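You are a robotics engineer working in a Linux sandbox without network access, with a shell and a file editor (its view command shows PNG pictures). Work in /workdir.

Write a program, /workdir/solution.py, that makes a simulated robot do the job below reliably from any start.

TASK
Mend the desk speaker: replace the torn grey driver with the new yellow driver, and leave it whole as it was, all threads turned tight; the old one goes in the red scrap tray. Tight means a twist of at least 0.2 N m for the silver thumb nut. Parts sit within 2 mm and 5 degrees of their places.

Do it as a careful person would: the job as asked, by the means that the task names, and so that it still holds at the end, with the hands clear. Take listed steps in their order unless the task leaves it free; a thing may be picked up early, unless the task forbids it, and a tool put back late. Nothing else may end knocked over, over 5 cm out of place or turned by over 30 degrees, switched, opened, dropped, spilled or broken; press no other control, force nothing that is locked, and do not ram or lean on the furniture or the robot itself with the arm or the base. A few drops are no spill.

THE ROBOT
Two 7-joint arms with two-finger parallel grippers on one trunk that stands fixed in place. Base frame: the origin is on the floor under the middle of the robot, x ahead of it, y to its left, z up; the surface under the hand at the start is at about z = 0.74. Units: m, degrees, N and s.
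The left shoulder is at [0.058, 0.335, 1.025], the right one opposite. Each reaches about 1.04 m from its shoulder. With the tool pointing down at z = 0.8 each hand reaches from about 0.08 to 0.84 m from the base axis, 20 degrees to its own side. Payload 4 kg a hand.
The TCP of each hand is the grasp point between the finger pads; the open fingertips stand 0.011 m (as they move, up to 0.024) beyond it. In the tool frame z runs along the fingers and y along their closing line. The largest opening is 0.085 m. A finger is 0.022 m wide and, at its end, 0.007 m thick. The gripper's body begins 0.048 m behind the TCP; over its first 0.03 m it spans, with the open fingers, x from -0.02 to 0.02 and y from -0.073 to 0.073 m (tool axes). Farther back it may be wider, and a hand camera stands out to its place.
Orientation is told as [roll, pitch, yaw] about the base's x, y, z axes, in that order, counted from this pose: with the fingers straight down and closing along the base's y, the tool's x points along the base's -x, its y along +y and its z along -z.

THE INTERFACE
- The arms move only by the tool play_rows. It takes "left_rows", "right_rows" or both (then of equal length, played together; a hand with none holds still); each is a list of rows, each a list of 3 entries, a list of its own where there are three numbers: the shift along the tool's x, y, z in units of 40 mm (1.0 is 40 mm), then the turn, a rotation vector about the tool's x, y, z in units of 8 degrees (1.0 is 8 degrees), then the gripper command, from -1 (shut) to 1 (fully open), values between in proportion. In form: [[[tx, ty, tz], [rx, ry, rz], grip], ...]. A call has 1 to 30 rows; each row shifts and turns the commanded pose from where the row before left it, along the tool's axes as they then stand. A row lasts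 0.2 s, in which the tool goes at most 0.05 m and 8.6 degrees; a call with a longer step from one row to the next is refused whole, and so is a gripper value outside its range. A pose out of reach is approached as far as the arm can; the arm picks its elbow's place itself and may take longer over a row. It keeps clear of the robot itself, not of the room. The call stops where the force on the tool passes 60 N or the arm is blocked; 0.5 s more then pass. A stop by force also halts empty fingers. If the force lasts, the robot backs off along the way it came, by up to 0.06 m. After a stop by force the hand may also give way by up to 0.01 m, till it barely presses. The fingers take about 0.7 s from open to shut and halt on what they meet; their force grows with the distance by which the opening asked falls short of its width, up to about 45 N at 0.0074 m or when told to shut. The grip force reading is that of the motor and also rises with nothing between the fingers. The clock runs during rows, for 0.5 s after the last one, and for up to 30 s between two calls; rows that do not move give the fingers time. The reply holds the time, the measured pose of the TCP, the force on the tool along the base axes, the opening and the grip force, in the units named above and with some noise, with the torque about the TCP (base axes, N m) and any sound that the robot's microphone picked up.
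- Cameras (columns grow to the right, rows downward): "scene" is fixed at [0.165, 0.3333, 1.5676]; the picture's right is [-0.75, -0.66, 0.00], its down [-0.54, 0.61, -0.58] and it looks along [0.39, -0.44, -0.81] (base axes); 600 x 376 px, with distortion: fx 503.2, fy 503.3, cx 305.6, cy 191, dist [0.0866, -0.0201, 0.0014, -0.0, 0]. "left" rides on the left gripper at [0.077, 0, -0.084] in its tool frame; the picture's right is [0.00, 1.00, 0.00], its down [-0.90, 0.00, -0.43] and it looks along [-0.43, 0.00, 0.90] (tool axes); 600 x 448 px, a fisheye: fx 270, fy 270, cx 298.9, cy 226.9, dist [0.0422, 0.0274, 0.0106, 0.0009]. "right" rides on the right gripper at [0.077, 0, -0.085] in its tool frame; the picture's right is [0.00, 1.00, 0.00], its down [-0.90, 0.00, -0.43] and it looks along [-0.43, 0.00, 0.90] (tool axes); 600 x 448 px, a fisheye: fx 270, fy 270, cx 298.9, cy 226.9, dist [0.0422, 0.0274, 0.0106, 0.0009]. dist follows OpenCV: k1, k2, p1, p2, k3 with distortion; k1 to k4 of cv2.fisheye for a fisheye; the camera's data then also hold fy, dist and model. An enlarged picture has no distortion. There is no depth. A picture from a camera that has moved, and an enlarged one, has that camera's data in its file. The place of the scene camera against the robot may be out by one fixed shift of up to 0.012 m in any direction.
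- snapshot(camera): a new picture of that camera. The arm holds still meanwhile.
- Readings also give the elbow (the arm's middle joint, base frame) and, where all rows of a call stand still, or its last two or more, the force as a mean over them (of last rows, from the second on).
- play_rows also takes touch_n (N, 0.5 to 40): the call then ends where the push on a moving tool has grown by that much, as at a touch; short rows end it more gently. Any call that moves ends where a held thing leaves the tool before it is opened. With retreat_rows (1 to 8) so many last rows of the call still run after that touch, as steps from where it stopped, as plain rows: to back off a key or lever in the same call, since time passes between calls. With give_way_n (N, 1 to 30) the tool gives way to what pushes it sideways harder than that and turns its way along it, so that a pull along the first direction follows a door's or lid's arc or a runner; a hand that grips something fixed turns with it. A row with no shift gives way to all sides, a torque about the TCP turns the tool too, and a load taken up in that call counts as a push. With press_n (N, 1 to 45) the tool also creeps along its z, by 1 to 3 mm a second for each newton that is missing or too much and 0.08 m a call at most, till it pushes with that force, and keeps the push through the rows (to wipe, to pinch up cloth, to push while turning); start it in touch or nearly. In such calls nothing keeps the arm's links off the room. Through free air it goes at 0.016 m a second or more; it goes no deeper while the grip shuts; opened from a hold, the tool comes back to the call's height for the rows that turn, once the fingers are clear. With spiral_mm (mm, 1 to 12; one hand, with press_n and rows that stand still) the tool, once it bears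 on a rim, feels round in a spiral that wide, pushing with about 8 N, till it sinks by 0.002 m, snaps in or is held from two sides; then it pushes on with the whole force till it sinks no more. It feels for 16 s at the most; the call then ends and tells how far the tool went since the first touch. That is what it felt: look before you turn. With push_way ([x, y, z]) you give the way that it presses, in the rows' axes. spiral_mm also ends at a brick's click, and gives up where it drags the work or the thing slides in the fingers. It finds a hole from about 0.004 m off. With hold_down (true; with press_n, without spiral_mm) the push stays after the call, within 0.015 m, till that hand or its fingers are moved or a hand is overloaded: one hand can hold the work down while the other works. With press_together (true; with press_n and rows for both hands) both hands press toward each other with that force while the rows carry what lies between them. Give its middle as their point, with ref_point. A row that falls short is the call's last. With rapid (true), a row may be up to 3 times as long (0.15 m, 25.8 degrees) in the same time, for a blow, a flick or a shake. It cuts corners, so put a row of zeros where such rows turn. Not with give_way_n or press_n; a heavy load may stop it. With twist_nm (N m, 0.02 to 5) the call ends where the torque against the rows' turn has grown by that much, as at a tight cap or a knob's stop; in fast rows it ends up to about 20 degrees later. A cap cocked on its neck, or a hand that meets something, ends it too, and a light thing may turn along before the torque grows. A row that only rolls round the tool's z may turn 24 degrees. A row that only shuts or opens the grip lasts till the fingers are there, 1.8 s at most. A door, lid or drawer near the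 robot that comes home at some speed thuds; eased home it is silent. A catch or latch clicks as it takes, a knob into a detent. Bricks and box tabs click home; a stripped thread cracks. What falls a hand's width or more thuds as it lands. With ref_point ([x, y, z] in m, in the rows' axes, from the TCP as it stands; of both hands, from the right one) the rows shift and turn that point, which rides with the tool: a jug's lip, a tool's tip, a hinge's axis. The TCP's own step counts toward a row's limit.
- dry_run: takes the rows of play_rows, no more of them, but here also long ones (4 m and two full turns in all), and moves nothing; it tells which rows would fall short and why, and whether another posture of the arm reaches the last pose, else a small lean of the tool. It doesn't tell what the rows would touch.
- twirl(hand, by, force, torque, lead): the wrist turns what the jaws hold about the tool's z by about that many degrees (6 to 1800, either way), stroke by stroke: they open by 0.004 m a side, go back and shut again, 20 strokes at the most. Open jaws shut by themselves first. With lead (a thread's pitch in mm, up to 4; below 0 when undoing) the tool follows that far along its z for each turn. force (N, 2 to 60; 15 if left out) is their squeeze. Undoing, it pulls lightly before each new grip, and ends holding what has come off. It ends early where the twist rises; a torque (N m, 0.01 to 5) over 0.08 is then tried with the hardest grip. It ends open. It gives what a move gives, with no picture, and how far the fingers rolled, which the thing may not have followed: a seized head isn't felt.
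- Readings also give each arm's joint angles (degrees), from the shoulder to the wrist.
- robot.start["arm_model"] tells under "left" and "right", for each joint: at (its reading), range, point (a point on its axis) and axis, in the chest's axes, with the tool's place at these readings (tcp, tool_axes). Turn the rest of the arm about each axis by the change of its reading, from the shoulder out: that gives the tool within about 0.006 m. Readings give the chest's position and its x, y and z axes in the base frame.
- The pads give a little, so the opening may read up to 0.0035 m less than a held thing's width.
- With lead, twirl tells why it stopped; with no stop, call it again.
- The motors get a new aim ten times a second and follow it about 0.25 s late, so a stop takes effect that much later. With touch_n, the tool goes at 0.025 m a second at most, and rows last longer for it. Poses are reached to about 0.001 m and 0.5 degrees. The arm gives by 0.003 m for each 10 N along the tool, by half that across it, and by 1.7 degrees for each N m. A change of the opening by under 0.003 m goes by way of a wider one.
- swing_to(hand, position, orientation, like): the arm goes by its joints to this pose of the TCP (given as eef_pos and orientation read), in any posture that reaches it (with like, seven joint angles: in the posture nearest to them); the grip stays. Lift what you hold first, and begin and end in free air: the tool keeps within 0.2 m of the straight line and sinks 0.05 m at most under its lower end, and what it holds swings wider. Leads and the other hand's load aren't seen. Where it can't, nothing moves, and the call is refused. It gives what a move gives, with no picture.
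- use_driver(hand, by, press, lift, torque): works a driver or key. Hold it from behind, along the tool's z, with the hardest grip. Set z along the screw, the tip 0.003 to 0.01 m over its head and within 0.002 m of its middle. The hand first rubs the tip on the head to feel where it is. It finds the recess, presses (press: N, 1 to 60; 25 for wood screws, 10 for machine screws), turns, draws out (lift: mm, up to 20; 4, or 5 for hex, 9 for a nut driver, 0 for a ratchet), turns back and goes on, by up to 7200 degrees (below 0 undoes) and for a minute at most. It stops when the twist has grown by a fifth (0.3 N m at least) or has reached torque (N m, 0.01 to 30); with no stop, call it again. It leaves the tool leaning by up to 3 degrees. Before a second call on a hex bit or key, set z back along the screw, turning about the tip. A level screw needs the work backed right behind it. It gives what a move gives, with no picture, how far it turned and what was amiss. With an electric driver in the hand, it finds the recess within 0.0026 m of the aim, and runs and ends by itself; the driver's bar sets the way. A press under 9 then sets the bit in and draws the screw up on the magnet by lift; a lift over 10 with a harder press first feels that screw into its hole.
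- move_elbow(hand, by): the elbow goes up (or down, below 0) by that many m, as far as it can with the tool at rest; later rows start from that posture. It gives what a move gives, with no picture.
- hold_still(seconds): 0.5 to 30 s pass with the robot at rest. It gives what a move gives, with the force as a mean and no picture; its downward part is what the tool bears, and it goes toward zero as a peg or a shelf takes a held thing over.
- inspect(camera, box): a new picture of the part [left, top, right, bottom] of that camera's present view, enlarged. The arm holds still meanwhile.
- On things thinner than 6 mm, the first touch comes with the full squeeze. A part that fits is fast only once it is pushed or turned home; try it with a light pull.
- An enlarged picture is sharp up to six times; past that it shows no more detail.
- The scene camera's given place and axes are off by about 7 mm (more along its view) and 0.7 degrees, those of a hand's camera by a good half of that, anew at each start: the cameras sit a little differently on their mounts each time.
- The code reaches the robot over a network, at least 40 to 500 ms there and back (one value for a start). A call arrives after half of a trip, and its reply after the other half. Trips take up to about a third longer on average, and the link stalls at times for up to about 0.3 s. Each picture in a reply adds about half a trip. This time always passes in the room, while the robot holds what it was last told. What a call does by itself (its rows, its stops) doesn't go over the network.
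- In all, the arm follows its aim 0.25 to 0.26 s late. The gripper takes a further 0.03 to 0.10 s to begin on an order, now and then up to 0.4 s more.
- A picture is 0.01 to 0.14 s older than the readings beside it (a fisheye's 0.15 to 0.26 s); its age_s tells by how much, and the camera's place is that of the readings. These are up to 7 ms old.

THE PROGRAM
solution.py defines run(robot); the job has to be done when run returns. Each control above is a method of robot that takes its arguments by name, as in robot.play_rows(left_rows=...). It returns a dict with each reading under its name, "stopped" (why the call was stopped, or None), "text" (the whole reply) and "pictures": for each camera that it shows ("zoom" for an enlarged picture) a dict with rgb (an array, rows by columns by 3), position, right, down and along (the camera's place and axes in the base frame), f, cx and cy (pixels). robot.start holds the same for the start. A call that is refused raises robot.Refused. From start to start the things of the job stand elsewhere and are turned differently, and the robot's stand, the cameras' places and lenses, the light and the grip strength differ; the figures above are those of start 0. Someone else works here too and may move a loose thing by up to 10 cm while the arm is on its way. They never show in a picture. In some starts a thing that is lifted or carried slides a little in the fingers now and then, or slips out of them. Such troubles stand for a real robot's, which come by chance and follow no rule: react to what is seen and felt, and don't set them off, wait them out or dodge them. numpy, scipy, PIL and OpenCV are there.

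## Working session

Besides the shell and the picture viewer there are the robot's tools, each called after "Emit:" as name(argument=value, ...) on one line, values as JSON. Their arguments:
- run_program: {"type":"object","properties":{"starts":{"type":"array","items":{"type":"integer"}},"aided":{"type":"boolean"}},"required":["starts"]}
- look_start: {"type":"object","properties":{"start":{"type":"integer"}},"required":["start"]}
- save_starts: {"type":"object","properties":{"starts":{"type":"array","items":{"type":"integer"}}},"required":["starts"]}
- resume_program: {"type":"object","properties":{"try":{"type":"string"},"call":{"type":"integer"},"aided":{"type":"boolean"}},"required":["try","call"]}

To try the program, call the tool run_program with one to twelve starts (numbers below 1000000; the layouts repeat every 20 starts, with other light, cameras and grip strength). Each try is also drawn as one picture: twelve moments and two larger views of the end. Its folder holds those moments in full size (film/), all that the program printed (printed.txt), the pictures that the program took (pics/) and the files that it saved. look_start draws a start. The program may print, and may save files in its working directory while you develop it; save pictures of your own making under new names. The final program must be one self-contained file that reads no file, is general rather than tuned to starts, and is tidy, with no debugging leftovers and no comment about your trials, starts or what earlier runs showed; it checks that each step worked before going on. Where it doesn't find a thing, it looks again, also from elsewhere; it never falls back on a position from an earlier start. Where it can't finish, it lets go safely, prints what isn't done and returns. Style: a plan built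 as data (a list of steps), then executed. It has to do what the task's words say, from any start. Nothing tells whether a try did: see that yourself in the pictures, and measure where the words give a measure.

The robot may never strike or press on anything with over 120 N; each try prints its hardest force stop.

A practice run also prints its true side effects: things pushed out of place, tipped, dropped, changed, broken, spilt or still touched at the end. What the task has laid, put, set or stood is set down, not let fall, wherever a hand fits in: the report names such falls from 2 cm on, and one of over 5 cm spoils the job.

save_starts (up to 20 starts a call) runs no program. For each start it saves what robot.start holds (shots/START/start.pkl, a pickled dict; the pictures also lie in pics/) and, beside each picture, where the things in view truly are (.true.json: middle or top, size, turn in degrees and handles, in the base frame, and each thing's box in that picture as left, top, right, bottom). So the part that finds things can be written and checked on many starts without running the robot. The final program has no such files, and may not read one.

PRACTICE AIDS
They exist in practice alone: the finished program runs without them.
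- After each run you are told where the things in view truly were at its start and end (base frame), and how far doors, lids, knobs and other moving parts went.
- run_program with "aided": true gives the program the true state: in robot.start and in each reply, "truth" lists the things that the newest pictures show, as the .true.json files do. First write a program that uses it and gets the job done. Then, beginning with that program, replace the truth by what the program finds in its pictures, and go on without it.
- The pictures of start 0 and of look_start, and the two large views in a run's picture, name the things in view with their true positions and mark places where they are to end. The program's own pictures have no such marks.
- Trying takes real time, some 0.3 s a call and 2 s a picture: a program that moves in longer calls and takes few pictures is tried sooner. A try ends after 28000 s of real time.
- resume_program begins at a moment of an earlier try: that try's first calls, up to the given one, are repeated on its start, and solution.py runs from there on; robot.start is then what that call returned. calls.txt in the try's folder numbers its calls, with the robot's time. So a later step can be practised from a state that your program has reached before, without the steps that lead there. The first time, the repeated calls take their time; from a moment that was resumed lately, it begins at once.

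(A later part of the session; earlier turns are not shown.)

```bash
cd /workdir && cat src/d_bench.py
```

```text
# ---------------------------------------------------------------- room on the bench

FREE_YAWS = (-335, -190)  # counted from the bearing; they keep the wrist off its stops and the elbow inboard
SLACK = 0.013             # the open fingers stand this much wider than the thing they take
LEAFLET_SLOPE = 2.75


def hand_discs(width, tilt=0, offset=0, twist=0):
    """Discs that bound the open hand and its line of sight: height over the fingertips, tool x, tool y, radius."""
    half = (width + SLACK) / 2
    side = [(0.002, 0, half, 0.012), (0.03, 0, half + 0.018, 0.016), (0.055, 0, 0.055, 0.022)]
    middle = [(0.03, 0.02, 0, 0.012), (0.06, 0.04, 0, 0.015), (0.085, 0.08, 0, 0.03), (0.085, 0, 0, 0.05),
              (0.17, 0, 0, 0.075), (0.33, 0, 0, 0.075)]
    cos, sin = heading(tilt)
    return [(h * cos + x * sin - (r - 0.011) * abs(sin), *turned(-twist)[:2, :2] @ (x * cos - h * sin + offset, y), r)
            for h, x, y, r in side + [(h, x, -y, r) for h, x, y, r in side] + middle]


def in_reach(places, slant):
    """Whether the wrist of a hand that slants some way keeps a fair distance from the shoulder, and off the wall."""
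    wrist = places[..., :2] - SHOULDER + 0.31 * slant
    distance, outward = np.linalg.norm(wrist, axis=-1), np.minimum(places[..., 1] - SHOULDER[1], 0.07) - wrist[..., 1]
    return (distance > 0.28) & (distance < 0.68) & (outward < 0.01)


class Bench:
    """A map of the table top, made from the pictures."""
    CELL = 0.005

    def __init__(self):
        xs, ys = np.arange(0.05, 1.0, self.CELL), np.arange(-0.9, 0.55, self.CELL)
        self.points = np.dstack(np.broadcast_arrays(xs[:, None], ys, TABLE))
        self.mat, self.bare, self.ever_bare = np.zeros((3, len(xs), len(ys)), bool)

    def update(self, view, mount):
        """Note where a view shows the bare mat, or the bare wood beside it."""
        colours = chart(view, mount, self.points)
        seen = colours["seen"] & (np.linalg.norm(self.points - view.position, axis=-1) < 0.62)
        mat = ndimage.binary_opening(colours["bare"], np.ones((3, 3)))
        self.mat |= mat & seen
        bare = ndimage.binary_closing(mat | (colours["wood"] & (self.past_mat() > -0.015)), np.ones((1, 4)))
        self.bare[seen] = bare[seen]
        self.ever_bare |= bare & seen

    def past_mat(self):
        """How far each column of the map lies to the right of the mat."""
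        return (np.argmax(self.mat.sum(0) > 20) - np.arange(self.mat.shape[1])) * self.CELL

    def open_ground(self, boxes):
        """Where the map has shown bare ground, or a low one of these boxes, or the rim of a tall one."""
        ground = self.ever_bare.copy()
        for pose, size in boxes:
            ground |= covers(pose, np.add(size, 0.04), self.points)
        return ndimage.binary_closing(ground, iterations=4)

    def cells(self, places):
        """The map's indices of some places."""
        cells = np.round((places[..., :2] - self.points[0, 0, :2]) / self.CELL).astype(int)
        return tuple(np.moveaxis(np.clip(cells, 0, np.array(self.mat.shape) - 1), -1, 0))

    def strays(self, view, mount, boxes, colour):
        """Places on open ground where a view shows a patch of some colour that isn't one of these boxes."""
        points = ndimage.zoom(self.points, (2, 2, 1), order=1)
        colours = chart(view.without([(pose, np.add(size, 0.004)) for pose, size in boxes], mount), mount, points)
        ground = ndimage.binary_erosion(self.open_ground(boxes), iterations=2)[self.cells(points)]
        patches = ground & colours["seen"] & colours[colour] & ~colours["wood"]
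        labels, count = ndimage.label(ndimage.gaussian_filter(1.0 * patches, 2) > 0.42)
        return [points[labels == label].mean(0) for label in range(1, count + 1)]

    def heights(self, boxes):
        """How tall things stand, given the known ones as poses and sizes.

        What has never shown as bare is taken to be tall, and to lean back as a standing leaflet does.
        The wall is a little way past the mat.
        """
        known, ground = 1.0 * (self.past_mat() > 0.16), self.ever_bare.copy()
        for pose, size in boxes:
            known = np.maximum(known, size[2] * covers(pose, size, self.points))
            ground |= covers(pose, np.add(size, 0.03), self.points)
        rows = np.arange(len(ground))[:, None]
        last = np.maximum.accumulate(np.where(ground, rows, -1), axis=0)
        slope = np.where(last < 0, 0, np.minimum(LEAFLET_SLOPE * self.CELL * (rows - last), 0.27))
        return np.maximum(known, ndimage.grey_opening(slope, (1, 4)))

    def clearance(self, heights, discs, tip, places, yaws):
        """The least distance of the discs from anything as tall as they are, by yaw and place."""
        def room(free):
            return (ndimage.distance_transform_edt(free) - ndimage.distance_transform_edt(~free)) * self.CELL

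        rooms = {rise: room(heights <= max(tip + rise, 0)) for rise in {disc[0] for disc in discs}}
        least = np.inf
        for rise, x, y, radius in discs:
            centres = places + (y * heading(yaws + 90) - x * heading(yaws)).T[:, None]
            least = np.minimum(least, rooms[rise][self.cells(centres)] - radius)
        return least

    def best_yaw(self, boxes, kind, pose, wish):
        """The yaw that leaves the hand room at a thing and lies closest to a wish."""
        yaws = bearing(pose) + np.arange(FREE_YAWS[0], FREE_YAWS[1] + 1, 5)
        heights = self.heights([*boxes, (pose, (*kind.size[:2], 0))])
        room = self.clearance(heights, hand_discs(kind.size[1]), pose[2] + kind.grip - TABLE, pose[None, :2], yaws)
        return yaws[np.argmax(np.minimum(room[:, 0], 0.02) - 2e-5 * abs(yaws - wish))]

    def plots(self, boxes, kinds, near, wish, stances):
        """A place of bare mat for each of these kinds of thing, as a pose with the hand's yaw; None if there is none.

        The hand can take each of these stances there: a tilt, an offset along the tool's x and a twist.
        """
        heights = np.maximum(self.heights(boxes), np.where(self.ever_bare, 0.02, 0.001) * ~self.bare)
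        places = self.points[::2, ::2, :2][(self.bare & self.mat)[::2, ::2]]
        yaws = np.arange(-390.0, -60.0, 10)
        relative = yaws[:, None] - bearing(places.T)
        allowed = np.all([in_reach(places, heading(tilt)[1] * heading(yaws + twist).T[:, None])
                          for tilt, _, twist in stances], 0)
        cost = np.linalg.norm(places - near[:2], axis=1) + 3e-4 * abs(yaws - wish)[:, None]
        cost[~allowed | (places[:, 1] > 0.17) | (relative < FREE_YAWS[0]) | (relative > FREE_YAWS[1])] = np.inf
        found = []
        for kind in kinds:
            length, width, _ = kind.size
            body = [(-kind.grip, x * (length - width) / 2, 0, width / 2 + 0.004) for x in (-1, 0, 1)]
            discs = [disc for stance in stances for disc in hand_discs(width, *stance)] + body
            room = self.clearance(heights, discs, kind.grip, places, yaws)
            on_mat = self.clearance(1.0 * ~self.mat, body, kind.grip, places, yaws)
            total = np.where(room > 0.003, cost - 12 * np.minimum(room, 0.024) - 5 * np.minimum(on_mat, 0.01), np.inf)
            if not np.isfinite(total).any():
                found.append(None)
                continue
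            turn, place = np.unravel_index(total.argmin(), total.shape)
            found.append(np.array([*places[place], TABLE, 0, 0, yaws[turn]]))
            heights = np.maximum(heights, 0.02 * covers(found[-1], (length + 0.01, width + 2 * SLACK), self.points))
        return found


# ---------------------------------------------------------------- getting at fallen parts

FORWARD, BACK = -30, 50   # the hand's utmost tilts near the table
WAY_YAWS = (-340, -130)   # the yaws, counted from the bearing, at which the hand can come


@dataclass
class Way:
    """How the hand comes at a fallen part."""
    tip: np.ndarray    # the point between the closed fingertips
    yaw: float
    tilt: float
    cant: float
    width: float       # of what they close on
    opening: float
    rank: float        # how much speaks against it
    leaving: float = 0  # the tilt at which the part is then set down

    @property
    def lean(self):
        return lean_for(self.tip, self.tip[2] + 0.03)

    @property
    def axes(self):
        return attitude(self.tip, self.yaw, self.lean, self.tilt, self.cant)

    @property
    def reachable(self):
        return np.hypot(self.tilt, self.cant) < 6 or in_reach(self.tip, -self.axes[:2, 2])

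    def resembles(self, other):
        return np.linalg.norm(self.tip - other.tip) < 0.012 and np.linalg.norm(self.axes - other.axes) < 0.5

    def body(self):
        """Points all over the hand."""
        back, x, y, side = np.meshgrid(np.arange(0, 0.066, 0.005), np.linspace(-1, 1, 5), (0, 0.5, 1), (-1, 1))
        x = x * np.interp(back, (0.025, 0.045), (0.011, 0.0195))
        y = side * (self.opening / 2 + y * np.interp(back, (0.003, 0.025, 0.045), (0.008, 0.015, 0.031)))
        blocks = [np.array([x, y, back]),                                 # fingers
                  np.mgrid[-0.02:0.02:5j, -0.07:0.07:15j, 0.065:0.1:3j],  # knuckles
                  np.mgrid[-0.04:0.04:9j, -0.04:0.04:9j, 0.095:0.33:8j],  # wrist
                  np.mgrid[0.05:0.1:6j, -0.025:0.025:6j, 0.09:0.13:3j]]   # camera
        return self.tip + np.hstack([block.reshape(3, -1) for block in blocks]).T * (1, 1, -1) @ self.axes.T


def round_ways(kind, pose):
    """Ways to take a round part by its band, as deep as the ground allows; at best they turn it more nearly upright."""
    yaws = nearest(pose[5], bearing(pose) + WAY_YAWS[0] + 2.5, 5) + np.arange(0, np.ptp(WAY_YAWS), 5)
    askew = np.round(abs(nearest(yaws - pose[5], 0)))
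    if pose[4] == UPSIDE_DOWN:
        turns, moves = [(yaws, FORWARD, BACK)], [yaws]
    elif pose[4]:
        turns = [(yaws[askew == 0], 0, BACK), (yaws[askew == 180], BACK + FORWARD, FORWARD)]
        moves = [yaws[askew % 180 == 0], yaws[askew % 180 == 90], yaws[askew % 90 != 0]]
    else:
        turns, moves = [], [yaws]
    radii, heights, rise = section(kind, pose[4])
    band, width = (0.0, 2 * np.interp(0, heights, radii)) if pose[4] else (kind.grip + 0.004, kind.size[1])
    dodges = [(move, tilt, tilt) for move in moves for tilt in (0, 12, -12, 24, -24)]
    for rank, (choice, tilt, leaving) in enumerate(turns + dodges):
        cos, sin = heading(tilt)
        sidestep = -0.004 * np.sign(tilt) * (tilt == leaving)
        depth = min(0.004, (rise + band - 0.0007 - (0.011 + abs(sidestep)) * abs(sin)) / cos)
        for yaw in choice:
            endwise = pose[4] % 180 and abs(nearest(yaw - pose[5], 0, 180)) > 2
            tip = pose[:3] + (0, 0, band) + attitude(pose, yaw, 0, tilt, 0) @ (sidestep, 0, depth)
            yield Way(tip, yaw, tilt, 0, width, width + SLACK + 0.01 * bool(endwise), rank, leaving)


def next_stances(pose, way):
    """The stances in which the hand will come to turn a toppled round part that it has only moved so far."""
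    if not pose[4] or way.tilt != way.leaving:
        return []
    if pose[4] == UPSIDE_DOWN:
        return [(FORWARD, 0, 0)]
    return [(0, 0, pose[5] - way.yaw), (BACK + FORWARD, 0, pose[5] - way.yaw + 180)]


def flat_ways(kind, pose):
    """Ways to take a flat part across its width, however it slants."""
    _, width, height = kind.size
    for end, dodge, along, depth in product((0, 180), (0, 15, -15, 30, -30, 45), (0, 0.018, -0.018, 0.036, -0.036),
                                            {0.007, min(0.007, height)}):
        axes = axes_of(pose) @ turned(end, dodge)
        cant, tilt, yaw = angles(axes)
        tip = placed(np.array([along, 0, height - depth + 0.011 * abs(heading(dodge)[1])]), pose)
        yaw = nearest(yaw, bearing(tip) + np.mean(WAY_YAWS))
        if WAY_YAWS[0] < yaw - bearing(tip) < WAY_YAWS[1]:
            rank = (abs(dodge) + abs(tilt)) / 30 + abs(along) / 0.018 + 0.01 / depth
            yield Way(tip, yaw, tilt, cant, width, width + SLACK, rank, dodge)


def pressing_ways(point):
    """Ways to set the shut fingertips on a point."""
    for yaw, tilt in product(bearing(point) + np.arange(*WAY_YAWS, 10), (0, 12, -12, 24, -24)):
        yield Way(point + (0, 0, 0.011 * abs(heading(tilt)[1])), yaw, tilt, 0, 0, 0, abs(tilt) / 12)


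def room_for(points, solids):
    """How far each set of points keeps from the table and from some solids; a square one stands for a round one.

    Height counts tenfold, since the hand feels its way down.
    """
    room = 10 * (points[..., 2] + 0.001 - TABLE)
    for pose, size in solids:
        local = abs((points[..., :2] - pose[:2]) @ turned(pose[5])[:2, :2])
        half = np.divide(size[:2], 2)
        aside = np.linalg.norm(local, axis=-1) - half[0] if half[0] == half[1] else (local - half).max(-1)
        room = np.minimum(room, np.maximum(aside, 10 * (points[..., 2] + 0.001 - pose[2] - size[2])))
    return room.min(-1)
```

```bash
cd /workdir && sed -n 1,330p src/e_job.py
```

```text
# ---------------------------------------------------------------- the job

HOLE, STUD_A, STUD_B = -0.024, 0.023, -0.071  # places along the cabinet
CRUISE = STUD_TOP + 0.02   # what is lowest on the hand travels at this height
LOOKOUT = TABLE + 0.3
HOME = (0.55, -0.25, 1.1)  # a place in free air at which the upper arm leans well forward
STOW = (0.33, 0.42, 1.08)  # where the left hand waits
HANDOVER = (0.42, -0.02, 0.99)
WIDE, CLOSE = (130, 30, 470, 370), (150, 80, 450, 380)
PITCH = 0.001 / 360        # rise of a nut for each degree
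THREAD = 0.0061            # rise at which a nut leaves its thread
STROKE = (-350, -130)      # yaws, counted from the bearing, between which a nut is turned
SPAN = STROKE[1] - STROKE[0]
HARD, LIGHT, AJAR = 0.0, 0.0225, 0.034  # openings asked of the fingers at a nut
LOAD = 0.006               # aiming this much too low leans on a nut, so that the cabinet can't turn along
CHANCE, SIGHTED = 0.35, 0.38  # the score that anything may get, and the most by which one sighting counts above it
TIGHT = 0.24               # the twist that is asked for, and the reading's noise


@dataclass(eq=False)
class Part:
    name: str
    kind: Kind
    along: float            # its place along the cabinet
    seat: float             # height of its underside there
    fitted: bool = True     # whether it is on the cabinet
    pose: np.ndarray = None  # where it was last known to lie otherwise
    laid: bool = False      # whether it has been put down there on purpose
    lost: bool = False      # whether it has fallen or been moved from there
    tumbled: bool = False   # whether it may have turned over since it was last looked at
    raised: float = 0.0     # how far a nut stands above its seat

    @property
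    def width(self):
        return self.kind.size[1]

    @property
    def drop(self):
        """How far its underside hangs below the TCP."""
        return self.kind.grip + fingertip(self.width)

    @property
    def hover(self):
        """How far the TCP is above its underside when the fingertips are level with its top."""
        return self.kind.size[2] + fingertip(self.width)


def make_parts():
    return {part.name: part for part in (
        Part("clamp plate", PLATE, HOLE, TABLE + 0.078),
        Part("grille", GRILLE, HOLE, TABLE + 0.082),
        Part("inner nut", NUT, STUD_A, TABLE + 0.1),
        Part("outer nut", NUT, STUD_B, TABLE + 0.1),
        Part("inner washer", WASHER, STUD_A, TABLE + 0.091),
        Part("outer washer", WASHER, STUD_B, TABLE + 0.091),
        Part("old driver", OLD_DRIVER, HOLE, TABLE + 0.042),
        Part("new driver", NEW_DRIVER, HOLE, TABLE + 0.042, fitted=False))}


class Job:
    def __init__(self, robot):
        self.robot = robot
        self.hand, self.left = Hand(robot, "right", robot.start), Hand(robot, "left", robot.start)
        self.parts, self.bench = make_parts(), Bench()
        self.mount = np.zeros(6)
        self.cabinet = self.tray = self.across = None
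        self.held = None              # the part in the right hand,
        self.grasp = None             # its place in the tool's axes
        self.hang = None              # and how far it hangs below the TCP
        self.misses = []              # places and ways in which a fallen part wasn't caught
        self.bad_plots = []           # places on the mat that the arm didn't reach
        self.last_drag = np.zeros(3)

    # ---- what is where

    def on_cabinet(self, along, z):
        return np.array([*(self.cabinet[:2] + along * heading(self.cabinet[5])), z, 0, 0, self.cabinet[5]])

    def seat(self, part):
        return self.on_cabinet(part.along, part.seat + np.clip(part.raised, 0, THREAD))

    def lying(self, but=None):
        return [part for part in self.parts.values()
                if part.pose is not None and not part.lost and part not in (but, self.held)]

    def boxes(self, but=None):
        """Poses and sizes of the known things on the bench."""
        return [(self.cabinet, CABINET.size), (self.tray, TRAY.size),
                (self.on_cabinet(HOLE, TABLE), (0.125, 0.06, 0.091)),
                *((self.on_cabinet(stud, TABLE), (0.026, 0.026, 0.115)) for stud in (STUD_A, STUD_B)),
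                *((part.pose, np.add(part.kind.size, (0.03, 0.03, 0)) if part.kind is NEW_DRIVER else part.kind.size)
                  for part in self.lying(but))]

    def fixtures(self):
        """The cabinet with what is on it and the tray's walls, more finely than their boxes."""
        walls = [(np.array([*(self.tray[:2] + 0.058 * heading(yaw)), TABLE, 0, 0, yaw]), (0.004, 0.12, 0.03))
                 for yaw in self.tray[5] + np.arange(0, 360, 90)]
        return [(self.cabinet, CABINET.size), *walls,
                *((self.on_cabinet(stud, TABLE), (0.009, 0.009, STUD_TOP - TABLE)) for stud in (STUD_A, STUD_B)),
                *((self.seat(part), part.kind.size) for part in self.parts.values() if part.fitted)]

    def crosswise(self):
        """The yaw at which the fingers close across the cabinet; always the same one of the two."""
        self.across = nearest(self.cabinet[5], bearing(self.cabinet) - 245 if self.across is None else self.across, 180)
        return self.across

    def yaw_at(self, pose, part, wish):
        """The yaw at which the hand has the most room for a part at a pose."""
        if part.kind.symmetry:
            return nearest(pose[5], np.clip(pose[5], bearing(pose) - 255, bearing(pose) - 250), 180)
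        return self.bench.best_yaw(self.boxes(part), part.kind, pose, wish)

    # ---- looking

    def held_pose(self):
        return np.array([*(self.hand.position + self.hand.tool @ self.grasp), 0, 0, self.hand.yaw])

    def look(self, box=None):
        """A picture without what the hand holds."""
        held = [(self.held_pose(), np.add(self.held.kind.size, (0.008, 0.008, 0)))] if self.held else []
        return self.hand.view(box).without(held, self.mount)

    def map_bench(self, view):
        self.bench.update(view.without([(self.cabinet, (0.2, 0.11, 0.1))], self.mount), self.mount)

    def spot(self, view, kind, around, reach, floor=TABLE, but=None):
        """The pose of a thing of this kind near a place, or None. Parts laid aside don't count, but for one."""
        for pose, score in search(view, self.mount, kind, around, reach, floor):
            twin = any(part.kind is kind and part.laid and apart(part.pose, pose) < 0.01 for part in self.lying(but))
            if score > (0.45 if kind is CABINET else 0.62) and not twin:
                spread = (0.005, 0.005, 0, 0, 0, 4 * bool(kind.symmetry))
                pose, _, share = fit([view], kind.outline, pose, spread, self.mount)
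                if share > (0.3 if kind is TRAY else 0.5):
                    return pose
        return None

    def measure(self, view, kind, pose):
        """The pose of an upright thing that is known within a few millimetres, and how much of its outline shows."""
        spread = (0.003, 0.003, 0, 0, 0, 2.5 * bool(kind.symmetry))
        pose, _, share = fit([view], kind.outline, pose, spread, self.mount, reaches=(0.003, 0.0015, 0.001))
        return pose, share

    def vantages(self, around):
        """Views from above round a place, one after another."""
        for x, y, yaw in ((0.47, 0, -185), (0.5, -0.15, -330), (0.47, 0.15, -260), (0.39, 0, -330), (0.4, -0.12, -250),
                          (0.5, 0.1, -185), (0.39, 0.08, -320), (0.5, -0.1, -185)):
            xy = np.array([x, np.clip(around[1] + y, -0.42, 0.12)])
            self.travel(xy, LOOKOUT, bearing(xy) + yaw)
            yield self.look()

    def circuit(self, around):
        """Views toward a place from all sides, one after another."""
        for side in range(180, 540, 45):
            eye = around[:2] + 0.19 * heading(bearing(around) + side)
            yaw = np.clip(nearest(side + 180, -250), -345, -160)
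            xy = np.clip(eye + LENS[0] * heading(bearing(eye) + yaw), (0.28, -0.45), (0.65, 0.18))
            xy = SHOULDER + np.clip(apart(xy, SHOULDER), 0.3, 0.68) * heading(bearing(xy))
            self.travel(xy, np.interp(xy[0], (0.42, 0.55), (LOOKOUT - 0.08, LOOKOUT)), bearing(xy) + yaw)
            view = self.look()
            self.map_bench(view)
            yield view

    def find(self, kinds, around, earlier=()):
        """Look down from one vantage after another until these kinds of thing are all seen."""
        found, views = {}, []
        for newest in self.vantages(around):
            views.append(newest)
            for kind in kinds:
                for view in (newest, *earlier):
                    if found.get(kind) is None:
                        found[kind] = self.spot(view, kind, newest.tcp, 0.42)
            if all(pose is not None for pose in found.values()):
                return [found[kind] for kind in kinds], views
        raise Trouble(f"the {' and the '.join(kind.name for kind in kinds if found[kind] is None)} can't be found")

    def sight_cabinet(self, view):
        """Bring the cabinet's pose up to date from a close view."""
        view = view.without([(self.on_cabinet(HOLE, CABINET_TOP), (0.124, 0.06, 0.021)),
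                             (self.on_cabinet(STUD_A, CABINET_TOP), (0.026, 0.026, 0.05))], self.mount)
        for spread, reaches in ((0.003, (0.003, 0.0015, 0.001)), (0.01, (0.012, 0.008, 0.004, 0.002, 0.001))):
            pose, _, share = fit([view], CABINET.outline, self.cabinet, (spread, spread, 0, 0, 0, 500 * spread),
                                 self.mount, reaches=reaches)
            if share > 0.65:
                self.cabinet = pose
                return
        raise Trouble("the cabinet isn't where it was")

    # ---- moving

    def take_posture(self):
        """Bring the shoulder round if it leans backward; it would run into its stop as the elbow comes inboard."""
        hand = self.hand
        if hand.read("joint angles")[1] < 0:
            hand.play(hand.line(z=HOME[2], lean=0, tilt=0, cant=0))
            hand.swing(HOME, -210, (10, 35, 0, 65, 0, 80, -40))

    def travel(self, xy, z, yaw, tilt=0):
        """Go up, over the work and down to a pose, and come to rest there."""
        self.take_posture()
        hand, rows = self.hand, []
        cruise = CRUISE + (self.hang if self.held else 0.024)
        if hand.tilt or hand.cant:
            rows += hand.line(z=max(hand.aim[2], cruise), step=0.02)
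        if hand.aim[2] < cruise - 0.002 or rows:
            rows += hand.line(z=cruise, lean=lean_for(hand.aim, cruise), tilt=0, cant=0, step=0.035)
        if abs(yaw - hand.yaw) > 45 + 160 * apart(xy, hand.aim):
            rows += hand.roll(yaw + bearing(hand.aim) - bearing(xy))
        rows += hand.line(xy, max(z, cruise), yaw, lean_for(xy, max(z, cruise)))
        if z < cruise:
            rows += hand.line(z=z, lean=lean_for(xy, z), tilt=tilt, step=0.022)
        hand.move(rows + hand.wait(3))

    def holds(self, part):
        return self.hand.gap > 0.008 if part.lost else part.width - 0.004 < self.hand.gap < part.width + 0.002

    def above_seat(self, part, yaw):
        self.travel(self.seat(part), CRUISE + 0.024, yaw)
        view = self.look(CLOSE)
        self.sight_cabinet(view)
        return view

    def above_lying(self, part, wish):
        """Bring the open hand over a part on the bench, following it if it has been shifted."""
        for _ in range(3):
            guess = part.pose
            self.travel(guess, guess[2] + part.hover + 0.028, self.yaw_at(guess, part, wish))
            seen = self.spot(self.look(CLOSE), part.kind, guess, 0.04, guess[2], part)
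            if seen is None:
                break
            part.pose = np.array([*seen[:5], nearest(seen[5], self.hand.yaw, 180)])
            if apart(seen, guess) < 0.015 and not (part.kind.symmetry and abs(part.pose[5] - self.hand.yaw) > 10):
                return
        part.lost = True
        raise Trouble(f"the {part.name} isn't where it was seen")

    def lower_over(self, part, pose, yaw):
        """Let the open fingers down round a part, feeling for anything in the way."""
        hand = self.hand
        hand.move(hand.line(pose, pose[2] + part.hover + 0.006, yaw, step=0.02), trust=0.5)
        if hand.play(hand.line(pose, pose[2] + part.drop, step=0.005), touch_n=6):
            raise Trouble(f"the fingers met something over the {part.name}")

    def fetch(self, part):
        """Take a part from wherever it is, and lift it clear."""
        hand = self.hand
        hand.opening = part.width + SLACK
        if part.fitted:
            self.above_seat(part, self.crosswise())
            pose, yaw = self.seat(part), self.crosswise()
        else:
            self.above_lying(part, self.crosswise())
            pose, yaw = part.pose, part.pose[5] if part.kind.symmetry else hand.yaw
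        self.lower_over(part, pose, yaw)
        self.lift(part, pose)

    def lift(self, part, pose, sag=0.0):
        """Close on a part; one on the cabinet is drawn off it gently. A slanting one hangs lower by its sag."""
        hand = self.hand
        hand.move(hand.wait(1, HARD), trust=0)
        if not self.holds(part):
            raise Trouble(f"the fingers haven't closed on the {part.name}")
        self.held, self.grasp, self.hang = part, (pose[:3] - hand.position) @ hand.tool * (1, 0, 1), part.drop + sag
        if pose[2] > TABLE + 0.04:
            low, high = hand.aim[2], max(STUD_TOP + 0.003 + self.hang, hand.aim[2] + 0.01)
            stop = hand.play(hand.line(z=high, step=0.005) + hand.wait(3), touch_n=9)
            if (stop or hand.read("ft_force")[2] < -5) and self.holds(part):
                hand.play(hand.line(z=low, step=0.003), touch_n=20)
                self.held = None
                raise Trouble(f"the {part.name} sticks")
        part.fitted, part.laid, part.pose = False, False, pose
        part.raised = THREAD if part.kind is NUT else 0.0
        self.check_held()

    def check_held(self):
        if not self.holds(self.held):
            raise Trouble(f"the {self.held.name} has left the fingers")

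    def set_down(self, pose):
        """Set the held part down by touch and let go of it."""
        hand, part = self.hand, self.held
        self.check_held()
        touched = hand.play(hand.line(z=pose[2] + part.drop - 0.016, step=0.003), touch_n=3)
        self.check_held()
        if not touched:
            raise Trouble(f"the {part.name} finds nothing to stand on")
        part.pose, part.laid = np.array([*self.held_pose()[:2], pose[2], 0, 0, hand.yaw]), True
        self.let_go()

    def let_go(self):
        hand, self.held = self.hand, None
        hand.move(hand.wait(1, hand.gap + SLACK) + hand.line(z=hand.aim[2] + 0.02, step=0.02))

    def lay_aside(self, tilt=0, later=()):
        """Lay the held part on free mat, leaving room to take it again and for those still to come off."""
        part = self.held
        queue = [other for other in self.parts.values()
                 if other is part or other.fitted and other.kind in (PLATE, GRILLE) and not part.lost]
        boxes = self.boxes() + [(plot, (0.04, 0.04, 0.01)) for plot in self.bad_plots]
        offset = (turned(0, tilt) @ TOOL_DOWN @ self.grasp)[0] * bool(part.lost and part.kind.symmetry)
        stances = {(0, 0, 0), (tilt, offset, 0), *later}
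        plots = self.bench.plots(boxes, [other.kind for other in queue], self.seat(part), self.hand.yaw, stances)
        plot = plots[queue.index(part)]
        if plot is None:
            raise Trouble(f"there is no room for the {part.name}")
        self.bad_plots.append(plot)
        self.travel(plot[:2] - offset * heading(plot[5]), TABLE + self.hang + 0.012, plot[5], tilt)
        self.bad_plots.pop()
        self.set_down(plot)

    def insert(self, part, yaw):
        """Bring the held part over its seat by sight, and down onto it by touch."""
        hand, rest = self.hand, self.seat(part)[2]
        for _ in range(3):
            self.travel(self.seat(part), STUD_TOP + 0.01 + part.drop, yaw)
            self.check_held()
            view = hand.view(CLOSE)
            seen, share = self.measure(view, part.kind, self.held_pose())
            seen = seen if share > 0.35 else self.held_pose()
            self.sight_cabinet(view.without([(seen, np.add(part.kind.size, (0.006, 0.006, 0)))], self.mount))
            xy = self.seat(part)[:2] + hand.position[:2] - seen[:2]
            turn = nearest(self.cabinet[5] - seen[5], 0, 180) if part.kind.symmetry else 0
            mouth = TABLE + 0.075 if part.kind is NEW_DRIVER else STUD_TOP + 0.003
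            rows = hand.line(xy, yaw=hand.yaw + turn) + hand.line(z=mouth + part.drop, step=0.01) + hand.wait()
            hand.move(rows, trust=0.8)
            hand.play(hand.line(xy, rest + part.drop - 0.004, step=0.004), touch_n=5)
            self.check_held()
            if self.held_pose()[2] > rest + 0.003:
                hand.play(hand.wait(), trust=1.0, press_n=6, spiral_mm=3)
```

```bash
cd /workdir && sed -n '331,$p' src/e_job.py
```

```text
                self.check_held()
            if abs(self.held_pose()[2] - rest) < 0.0025 and apart(hand.position, xy) < 0.0035:
                part.fitted, part.pose = True, None
                return
            hand.play(hand.line(z=mouth + part.drop, step=0.005), touch_n=9)
        raise Trouble(f"the {part.name} doesn't go into its place")

    # ---- fallen parts

    def hideouts(self, part, view):
        """Places where a lost part may be: what a view shows on open ground, and the things that it may lie on."""
        strays = self.bench.strays(view, self.mount, self.boxes(), part.kind.colour)
        strays.sort(key=lambda place: apart(place, part.pose))
        flats = [other.pose for other in self.lying() if other.kind.symmetry]
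        halves = [self.on_cabinet(along, TABLE) for along in (0.05, -0.05)]
        places = [part.pose, *strays[:6], self.tray, *halves, *flats]
        return [place for place in places if apart(place, part.pose) < 0.35]

    def resting_places(self, part, around, reach):
        """A grid round a place, at the heights at which a part would come to rest there."""
        steps = np.arange(-reach, reach, 0.0015)
        places = np.stack(np.meshgrid(around[0] + steps, around[1] + steps, TABLE), -1).reshape(-1, 3)
        free = self.bench.open_ground(self.boxes())[self.bench.cells(places)]
        free &= ~covers(self.tray, (0.126, 0.126), places) | covers(self.tray, (0.1, 0.1), places)
        others = [(self.seat(other) if other.fitted else other.pose, other.kind.size)
                  for other in self.parts.values() if other is not part]
        for pose, size in [(self.cabinet, CABINET.size), (self.tray, (0.12, 0.12, 0.004)), *others]:
            if size[1] > part.width:
                places[:, 2] = np.maximum(places[:, 2], (pose[2] + size[2]) * covers(pose, size, places))
            else:
                free &= ~covers(pose, np.multiply(size, 0.8), places)
        return places[free]

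    def examine(self, part, view, around, reach):
        """Enlarge a place in a view. Gives how well a lost part is seen there, and its pose."""
        places = self.resting_places(part, around, reach)
        places = places[view.shows(places, self.mount)]
        if not len(places):
            return 0.0, None
        corners = part.width * np.array(list(product((-0.6, 0.6), (-0.6, 0.6), (0, 1))))
        pixels = view.project(places[:, None] + corners, self.mount)
        box = np.clip([pixels.min((0, 1)), pixels.max((0, 1))], 0, view.rgb.shape[1::-1])
        return recognise(self.look(box.astype(int).ravel().tolist()), self.mount, part.kind, places)

    def hunt_round(self, part):
        """The pose of a lost round part, or None. It has to be seen from two sides; red on red counts little."""
        sightings, weight, best = [], 0.0, None
        for side, view in enumerate(self.circuit(part.pose)):
            places = [(pose, 0.015) for _, pose in leads(sightings)[:3]]
            places += [(place, 0.054) for place in self.hideouts(part, view)]
            for place, reach in places:
                score, pose = self.examine(part, view, place, reach)
                if score > CHANCE:
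                    doubt = 2 * CHANCE if part.kind is WASHER and covers(self.tray, (0.18, 0.18), pose) else CHANCE
                    worth = np.clip(score - doubt, 0.001, SIGHTED) / (1 + self.misses_at(pose) / 2)
                    sightings.append((worth, side, pose))
                    weight, best = leads(sightings)[0]
                if weight > 1.8 * SIGHTED:
                    return best
        return best if weight > SIGHTED else None

    def hunt_flat(self, part):
        """The pose of a lost flat part, or None."""
        views, steps = list(self.circuit(part.pose)), np.arange(-0.2, 0.2, 0.004)
        axes = part.pose[0] + steps, part.pose[1] + steps, TABLE + np.arange(-0.004, 0.16, 0.004)
        grid = np.stack(np.meshgrid(*axes, indexing="ij"), -1)
        ground = self.bench.open_ground(self.boxes())[self.bench.cells(grid)]
        score, pose = locate(views, self.mount, part.kind, grid, ground, self.cabinet)
        facing = [view for view in views if (view.position - pose[:3]) @ axes_of(pose)[:, 2] > 0.1]
        pose, _, share = fit(facing, part.kind.outline, pose, (0.002, 0.002, 0.002, 3, 3, 3), self.mount,
                             reaches=(0.003, 0.002, 0.0015))
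        if score + share < 0.88:
            return None
        lowest = placed(np.insert(part.kind.outline[:, :2], 2, 0, 1), pose)[:, 2].min()
        return pose + (0, 0, np.clip(TABLE - lowest, 0.0005, 0.002), 0, 0, 0)

    def hunt(self, part):
        """Look for a lost part from all sides of where it was lost; if that is in vain, round its seat next time."""
        self.hand.opening = 0.085
        pose = self.hunt_flat(part) if part.kind.symmetry else self.hunt_round(part)
        if pose is None:
            part.pose = self.seat(part)
            raise Trouble(f"the {part.name} can't be found")
        part.pose = pose
        return pose

    def misses_at(self, pose):
        """How often the hand has failed to take something at a place."""
        return sum(apart(place, pose) < 0.012 for place, _ in self.misses)

    def room(self, points):
        """How far each set of points keeps from everything on the bench; it matters less to brush a loose part."""
        known = [*self.boxes(), *((part.pose, part.kind.size) for part in self.parts.values() if part.lost)]
        unknown = self.bench.heights([(pose, (*size[:2], 0)) for pose, size in known])[self.bench.cells(points)]
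        beside = np.where(unknown > 0, (points[..., 2] - TABLE - unknown) / LEAFLET_SLOPE - 0.003, 1).min(-1)
        loose = room_for(points, [(part.pose, part.kind.size) for part in self.lying()])
        return np.min([room_for(points, self.fixtures()), beside, np.maximum(loose, 0.4 * loose)], 0)

    def best_way(self, ways):
        """Of these ways, the best untried one that the arm can reach, or None; and the room that it leaves."""
        ways = [way for way in ways if way.reachable and not any(way.resembles(tried) for _, tried in self.misses)]
        if not ways:
            return None, -1.0
        rooms = self.room(np.array([way.body() for way in ways]))
        costs = [0.01 * way.rank + 2e-5 * abs(way.yaw - self.crosswise()) for way in ways]
        best = np.argmax(100 * np.minimum(rooms, 0.003) + np.minimum(rooms, 0.015) - costs)
        return ways[best], rooms[best]

    def come_at(self, way, beyond):
        """Bring the fingers along their axis to a way's point, by touch. Gives how far they fall short."""
        hand = self.hand
        goal = way.tip - way.axes[:, 2] * fingertip(way.width)
        start, end = goal - 0.04 * way.axes[:, 2], goal + beyond * way.axes[:, 2]
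        hand.opening = way.opening
        self.travel(start, max(start[2], CRUISE + 0.024 + 0.06 * np.hypot(*way.axes[:2, 2])), way.yaw)
        hand.move(hand.line(lean=way.lean, tilt=way.tilt, cant=way.cant) + hand.wait(2))
        hand.play(hand.line(z=start[2], step=0.005) + hand.line(end, end[2], step=0.005), touch_n=6)
        return np.linalg.norm(goal - hand.position)

    def take_fallen(self, part, pose, way):
        """Take a fallen part in some way; it counts as a miss until the part is held."""
        self.misses.append((pose, way))
        if self.come_at(way, 0.002 if part.kind.symmetry else 0.0005) > 0.006:
            raise Trouble(f"the fingers met something over the {part.name}")
        slant = max(np.hypot(*axes_of(pose)[2, :2]), abs(heading(way.leaving)[1])) if part.kind.symmetry else 1.0
        self.lift(part, pose, (part.kind.size[0] / 2 + apart(way.tip, pose)) * slant)
        self.misses.clear()

    def drag(self, part, pose, plain):
        """Draw a part to where the plain way of taking it has room, with the shut fingertips pressed on it."""
        hand = self.hand
        shifts = np.array([(*(far * heading(way)), 0) for far in (0.035, 0.055) for way in range(0, 360, 15)])
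        rim = placed(np.insert(part.kind.outline[:, :2], 2, 0, 1), pose) * (1, 1, 0) + (0, 0, TABLE + 0.003)
        paths = self.room(rim + shifts[:, None, None] * np.linspace(0.25, 1, 4)[:, None, None]).min(1)
        rooms = self.room(plain.body() + shifts[:, None] + (0, 0, 0.002))
        distances = np.linalg.norm(pose[:2] + shifts[:, :2] - SHOULDER, axis=1)
        scores = np.minimum(rooms, 0.012) + 2 * np.minimum(paths, 0) - 0.3 * np.maximum(abs(distances - 0.48) - 0.14, 0)
        if self.misses_at(pose):
            scores -= 8 * np.maximum(shifts @ self.last_drag, 0)
        shift = self.last_drag = shifts[scores.argmax()]
        way, _ = self.best_way(pressing_ways(placed(np.array([0, 0, part.kind.size[2]]), pose) + 0.1 * shift))
        if way is None:
            raise Trouble(f"the fingers can't get at the {part.name}")
        self.misses.append((pose, way))
        if self.come_at(way, 0.008) < 0.015:
            hand.play(hand.line(hand.aim + shift, step=0.004), trust=1.0, press_n=3)
            part.pose = pose + (*shift, 0, 0, 0)
        hand.play(hand.line(z=hand.aim[2] + 0.02, lean=lean_for(hand.aim, hand.aim[2] + 0.03), step=0.01))

    def feel_at_seat(self, part):
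        """Take a part out and lay it aside, if it has fallen into its seat or is caught on the way there."""
        hand = self.hand
        hand.opening = min(0.085, 1.5 * part.width)
        seat = self.seat(part)
        self.travel(seat, CRUISE + 0.024, self.crosswise())
        hand.play(hand.line(seat, seat[2] + part.drop, step=0.005), touch_n=6)
        if hand.position[2] < seat[2] + part.drop + 0.008:
            hand.move(hand.wait(1, part.width - 0.008), trust=0)
            if hand.gap > part.width - 0.003:
                self.lift(part, seat)
                return self.lay_aside()
            hand.move(hand.wait(1, min(0.085, 1.5 * part.width)))

    def retrieve(self, part):
        """Find a lost part and lay it upright on the mat, turning it a part of the way at a time."""
        flat = bool(part.kind.symmetry)
        if not flat and apart(part.pose, self.seat(part)) < 0.06:
            self.feel_at_seat(part)
        for _ in range(10):
            pose = self.hunt(part)
            ways, tries = list((flat_ways if flat else round_ways)(part.kind, pose)), self.misses_at(pose)
            way, room = self.best_way(ways)
            if pose[2] < TABLE + 0.04 and (tries % 2 == 0 if room < -0.003 else tries % 3 == 2):
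                self.drag(part, pose, min(ways, key=lambda way: way.rank))
                continue
            if way is None:
                raise Trouble(f"the fingers can't get at the {part.name}")
            self.take_fallen(part, pose, way)
            self.lay_aside(way.leaving, () if flat else next_stances(pose, way))
            if flat or not pose[4]:
                part.lost, part.tumbled = False, part.kind is GRILLE
                return
        raise Trouble(f"the {part.name} doesn't get back onto the mat")

    def face_down(self, grille):
        """Whether the grille lies face down, as a slanting look along it tells."""
        self.hand.opening = 0.085
        self.above_lying(grille, self.hand.yaw)
        view = self.look(CLOSE)
        pose, _, _ = fit([view], GRILLE.outline, grille.pose, (0.003, 0.003, 0, 0, 0, 2), self.mount)
        return bars_sunk(view, self.mount, pose)

    def turn_over(self, part):
        """Hand one end of a flat part to the left hand, which gives it half a turn, and take it back."""
        hand, left = self.hand, self.left
        self.fetch(part)
        self.travel(HANDOVER, HANDOVER[2], -270)
        hand.move(hand.wait(3), trust=1.0)
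        end, level = hand.aim + hand.tool @ self.grasp + (0, part.kind.size[0] / 2, part.kind.size[2] / 2), hand.aim[2]
        posture, left.opening = left.read("joint angles"), 0.035
        try:
            left.move(left.line(end + (0, 0.07, 0), end[2], cant=-90) + left.wait(5), trust=1.0)
            left.move(left.line(end, end[2], step=0.005), touch_n=6)
            left.move(left.wait(1, HARD), trust=0)
            if left.gap < part.kind.size[2] / 2:
                raise Trouble(f"the left hand hasn't closed on the {part.name}")
            hand.move(hand.wait(1, 0.085) + hand.line(z=level + 0.07, step=0.02), trust=0)
            left.move(left.roll(left.yaw + 180, step=12) + left.wait(2), trust=0)
            hand.move(hand.line(z=level - 0.002, step=0.005), trust=0, touch_n=6)
            hand.move(hand.wait(1, HARD), trust=0)
        finally:
            left.play(left.wait(1, 0.035))
            left.play([left.row(left.aim + (0, 0.025, 0), left.axes) for _ in range(4)])
            left.swing(STOW, 0, posture)
        self.check_held()
        self.lay_aside()

    def face_up(self, grille):
        """See to it that a grille that has fallen lies face up again."""
        for _ in range(3):
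            if not self.face_down(grille):
                grille.tumbled = False
                return
            self.turn_over(grille)
        raise Trouble("the grille doesn't come face up")

    # ---- turning nuts

    def reach_nut(self, nut, end):
        """Bring the open fingers round a nut on its stud, unless they are there."""
        hand = self.hand
        if apart(hand.aim, self.seat(nut)) > 0.004 or hand.aim[2] > STUD_TOP + nut.drop:
            hand.opening = nut.width + SLACK
            self.above_seat(nut, bearing(self.seat(nut)) + STROKE[end])
            self.lower_over(nut, self.seat(nut), hand.yaw)

    def grip_nut(self, nut, by, opening):
        """Close on a nut with room in the wrist to turn it by some degrees."""
        hand, seat = self.hand, self.seat(nut)
        low, high = bearing(seat) + np.array(STROKE)
        rows = []
        if not low - 5 < hand.yaw + by < high + 5:
            rows += hand.wait(1, AJAR) + hand.line(seat, seat[2] + nut.drop)
            rows += hand.roll(high if by < 0 else low) + hand.wait()
        if rows or hand.opening != opening:
            hand.move(rows + hand.wait(1, opening), trust=0.15)
        if not self.holds(nut):
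            raise Trouble(f"the fingers haven't closed on the {nut.name}")

    def stroke(self, nut, by, opening=LIGHT, **options):
        """Turn a nut by some degrees, below 0 down its thread. Tells whether the turn ended early."""
        hand, pressing = self.hand, "press_n" in options
        self.grip_nut(nut, by, opening)
        start = hand.yaw
        rows = hand.roll(start + by, 0 if pressing else by * PITCH)
        stop = hand.play(rows, trust=1.0 if pressing else 0.15, **options)
        nut.raised += (hand.yaw - start) * PITCH
        return bool(stop)

    def lean_on(self, depth):
        self.hand.move(self.hand.line(z=self.hand.aim[2] - depth, step=0.002), trust=0)

    def comes_off(self):
        """A light pull, bit by bit: whether the gripped nut follows it."""
        hand = self.hand
        hand.move(hand.wait(1, HARD), trust=0)
        low = hand.position[2]
        for _ in range(8):
            hand.move(hand.line(z=hand.aim[2] + 0.002) + hand.wait(3), trust=0)
            if hand.read("ft_force")[2] < -4.5:
                break
            if hand.position[2] > low + 0.004:
                return True
        hand.move(hand.line(z=hand.aim[2] - 0.002), trust=0)
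        return False

    def bear(self, nut):
        """Turn a nut down until the twist rises. Gives the degrees that this took."""
        self.reach_nut(nut, 1)
        start = nut.raised
        for _ in range(16):
            if self.stroke(nut, -SPAN, twist_nm=0.08):
                turn, nut.raised = (start - nut.raised) / PITCH, 0.0
                return turn
        raise Trouble(f"the {nut.name} doesn't come to bear")

    def ease(self, nut, by):
        """Turn a nut back by some degrees and let go of it."""
        count = int(np.ceil(by / SPAN))
        for _ in range(count):
            self.stroke(nut, by / count, HARD)
        self.hand.move(self.hand.wait(1, AJAR))

    # ---- the steps

    def stow_left_hand(self):
        self.left.move(self.left.line(STOW, STOW[2]))

    def survey(self):
        """Find the cabinet, the tray and the new driver, and map the free mat."""
        starts = [View(self.robot.start["pictures"][hand.side], hand.position, hand.tool, hand.gap)
                  for hand in (Hand(self.robot, side, self.robot.start) for side in ("left", "right"))]
        around = self.spot(starts[1], CABINET, self.hand.position, 0.45)
        (self.cabinet, self.tray, self.parts["new driver"].pose), views = self.find(
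            [CABINET, TRAY, NEW_DRIVER], self.hand.position if around is None else around, starts)
        for view in starts + views:
            self.map_bench(view)

    def calibrate(self):
        """Learn how the camera sits on the hand, from views of the cabinet from several sides."""
        views = []
        for along, z, yaw in ((0, 0.27, -185), (STUD_B, 0.16, -160), (0, 0.22, -250), (STUD_A, 0.156, STROKE[0])):
            xy = self.cabinet[:2] + along * heading(self.cabinet[5])
            self.travel(xy, TABLE + z, bearing(xy) + yaw)
            views.append(self.look(WIDE))
        pose, mount, share = fit(views, CABINET.outline, self.cabinet, (0.01, 0.01, 0, 0, 0, 3), np.zeros(6),
                                 mount_spread=(0.004, 0.004, 0.006, 0.5, 0.5, 0.5),
                                 reaches=(0.012, 0.008, 0.005, 0.003, 0.002, 0.001, 0.001))
        if share < 0.75:
            raise Trouble("the views of the cabinet don't agree")
        self.cabinet, self.mount = pose, mount

    def unscrew(self, nut):
        """Break a nut loose, turn it off its stud and lay it aside."""
        hand = self.hand
        if nut.fitted:
            self.reach_nut(nut, 0)
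            self.map_bench(self.look())
            self.grip_nut(nut, SPAN, HARD)
            self.lean_on(LOAD)
            hand.move(hand.roll(hand.yaw + 60, step=12), trust=0)
            self.lean_on(-LOAD)
            nut.raised += 60 * PITCH
            self.stroke(nut, SPAN - 60)
            for _ in range(17):
                self.stroke(nut, SPAN)
                if nut.raised > THREAD - 0.0003 and self.comes_off():
                    break
            else:
                raise Trouble(f"the {nut.name} doesn't come off")
            self.lift(nut, np.array([*self.seat(nut)[:2], hand.position[2] - nut.drop, 0, 0, 0]))
            self.lay_aside()
        self.remove(nut)

    def remove(self, part):
        if not part.laid:
            self.fetch(part)
            self.map_bench(self.look())
            self.lay_aside()

    def scrap(self, part):
        """Put a part into the tray, and see that it lies there."""
        if not part.laid or apart(part.pose, self.tray) > 0.03:
            self.fetch(part)
            self.put_in_tray(part)
        self.travel(part.pose, CRUISE + 0.024, self.hand.yaw)
        view = self.look()
        tray = self.spot(view, TRAY, part.pose, 0.05)
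        seen = self.spot(view, part.kind, part.pose, 0.05, TABLE + 0.004, part)
        if tray is None or seen is None or apart(seen, tray) > 0.04:
            part.lost = True
            raise Trouble(f"the {part.name} isn't seen in the tray")

    def put_in_tray(self, part):
        """Set the held part down in the middle of the tray, following that if it has been shifted."""
        hand = self.hand
        for _ in range(3):
            goal = self.tray + (0, 0, 0.004, 0, 0, 0)
            boxes = [box for box in self.boxes() if box[0] is not self.tray]
            yaw = self.bench.best_yaw([*boxes, (self.tray, (0.12, 0.12, 0))], part.kind, goal, hand.yaw)
            self.travel(goal, CRUISE + part.drop, yaw)
            self.check_held()
            seen = self.spot(self.look(), TRAY, goal, 0.15)
            self.tray = self.find([TRAY], goal)[0][0] if seen is None else seen
            if apart(self.tray, goal) < 0.025:
                break
        else:
            raise Trouble("the tray isn't where it was seen")
        z = goal[2] + part.drop + 0.016
        outward = part.drop * np.sin(np.radians(lean_for(self.tray, z))) * heading(bearing(self.tray))
        hand.move(hand.line(self.tray[:2] - outward) + hand.line(z=z, lean=lean_for(self.tray, z), step=0.022))
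        self.set_down(goal)

    def sits(self, part):
        """Whether a part is seen in its place on the cabinet."""
        view = self.above_seat(part, self.hand.yaw)
        seen, share = self.measure(view, part.kind, self.seat(part))
        return share > 0.3 and apart(seen, self.seat(part)) < 0.003

    def check(self, part):
        if not self.sits(part):
            raise Trouble(f"the {part.name} doesn't look seated")

    def install(self, part):
        if not (part.fitted and self.sits(part)):
            self.fetch(part)
            self.insert(part, self.crosswise())
            self.let_go()
            self.check(part)

    def start_nut(self, nut):
        """Set a nut on its stud and turn it until the thread holds it."""
        hand = self.hand
        if nut.fitted:
            self.reach_nut(nut, 1)
        else:
            self.fetch(nut)
            self.insert(nut, bearing(self.seat(nut)) + STROKE[1])
            self.held = None
        for _ in range(3):
            for _ in range(3):
                self.stroke(nut, -160, press_n=3)
            if not self.comes_off():
                return
            nut.raised = THREAD
            hand.play(hand.line(z=nut.seat + THREAD + nut.drop - 0.002, step=0.002), touch_n=3)
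        raise Trouble(f"the thread doesn't take the {nut.name}")

    def run_down(self, nut):
        """Turn a nut down to just short of its washer; alone it would tip the plate."""
        self.reach_nut(nut, 1)
        while nut.raised > 0.001:
            if self.stroke(nut, -SPAN, twist_nm=0.08):
                nut.raised = 0.0
                return self.ease(nut, 660)
        self.hand.move(self.hand.wait(1, AJAR))

    def level(self, outer, inner):
        """Bring both nuts close to bearing with the plate level; it rocks on the driver's rim.

        If the inner nut bears soon after the outer one was eased, it has been holding its end down.
        """
        for _ in range(4):
            self.bear(outer)
            self.ease(outer, 220)
            turn = self.bear(inner)
            self.ease(inner, 45 if turn > 100 else 440)
            if 100 < turn < 800:
                return
        raise Trouble("the plate doesn't come level")

    def tighten(self, nut):
        """Turn a nut home in small steps, reading the twist after each."""
        hand, twists = self.hand, [0.0, 0.0]
        self.bear(nut)
        self.grip_nut(nut, -110, HARD)
        self.lean_on(LOAD)
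        while len(twists) < 24 and twists[1] < TIGHT + 0.08:
            hand.move(hand.roll(hand.yaw - 5) + hand.wait(2), trust=0)
            twists = sorted([*twists, hand.read("wrist_torque")[2]], reverse=True)
        self.lean_on(-LOAD / 2)
        hand.move(hand.wait(1, AJAR))
        if twists[1] < TIGHT:
            raise Trouble(f"the {nut.name} doesn't get tight")

    def withdraw(self):
        """Take the empty hand up, clear of the work."""
        hand = self.hand
        if self.held:
            hand.play(hand.line(z=TABLE + self.held.drop - 0.002, step=0.005), touch_n=3)
            self.let_go()
        self.travel(hand.aim, LOOKOUT, hand.yaw)

    # ---- when a step fails

    def free_hand(self):
        """Get back to an empty hand and a fresh picture of the bench."""
        hand = self.hand
        hand.follow(1.0)
        if self.held and not self.holds(self.held):
            self.held.pose, self.held.lost, self.held.laid = np.array([*hand.position[:2], TABLE, 0, 0, 0]), True, False
            self.held = None
        if not self.held:
            hand.play(hand.wait(1, min(hand.gap + SLACK, 0.085)))
        if self.cabinet is not None:
            with suppress(Trouble):  # a fallen part may hide its marks
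                (self.cabinet,), views = self.find([CABINET], self.cabinet)
                self.map_bench(views[-1])
        if self.held:
            self.lay_aside()

    def recover(self):
        """Get back to an empty hand, with every part either on the cabinet or upright on the mat."""
        self.free_hand()
        for part in self.parts.values():
            if part.lost:
                self.retrieve(part)
            if part.tumbled:
                self.face_up(part)

    def give_up(self):
        """Put down what is held and take the hand away, as far as that can be done."""
        for action in (self.free_hand, self.withdraw):
            try:
                action()
            except (Trouble, self.robot.Refused) as trouble:
                print(f"While stopping: {trouble}")


ATTEMPTS = 10
PLAN = [
    (Job.stow_left_hand,),
    (Job.survey,),
    (Job.calibrate,),
    (Job.unscrew, "inner nut"),
    (Job.unscrew, "outer nut"),
    (Job.remove, "inner washer"),
    (Job.remove, "outer washer"),
    (Job.remove, "grille"),
    (Job.remove, "clamp plate"),
    (Job.scrap, "old driver"),
    (Job.install, "new driver"),
    (Job.install, "clamp plate"),
    (Job.install, "grille"),
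    (Job.install, "inner washer"),
    (Job.install, "outer washer"),
    (Job.start_nut, "inner nut"),
    (Job.run_down, "inner nut"),
    (Job.start_nut, "outer nut"),
    (Job.level, "outer nut", "inner nut"),
    (Job.tighten, "outer nut"),
    (Job.tighten, "inner nut"),
    (Job.check, "inner nut"),
    (Job.check, "outer nut"),
    (Job.withdraw,),
]


def describe(action, *names):
    return f"{action.__name__.replace('_', ' ')} {' and '.join(names)}".strip()


def perform(job, action, *names):
    """Do one step, with a fresh look before each further attempt. Tells whether it worked."""
    for attempt in range(ATTEMPTS):
        try:
            if attempt:
                job.recover()
            action(job, *(job.parts[name] for name in names))
            return True
        except (Trouble, job.robot.Refused) as trouble:
            print(f"{describe(action, *names)}: {trouble}")
    return False


def run(robot):
    job = Job(robot)
    for index, step in enumerate(PLAN):
        if not perform(job, *step):
            job.give_up()
            print("Not done: " + "; ".join(describe(*left) for left in PLAN[index:]))
            return
    print("The speaker is mended.")
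```

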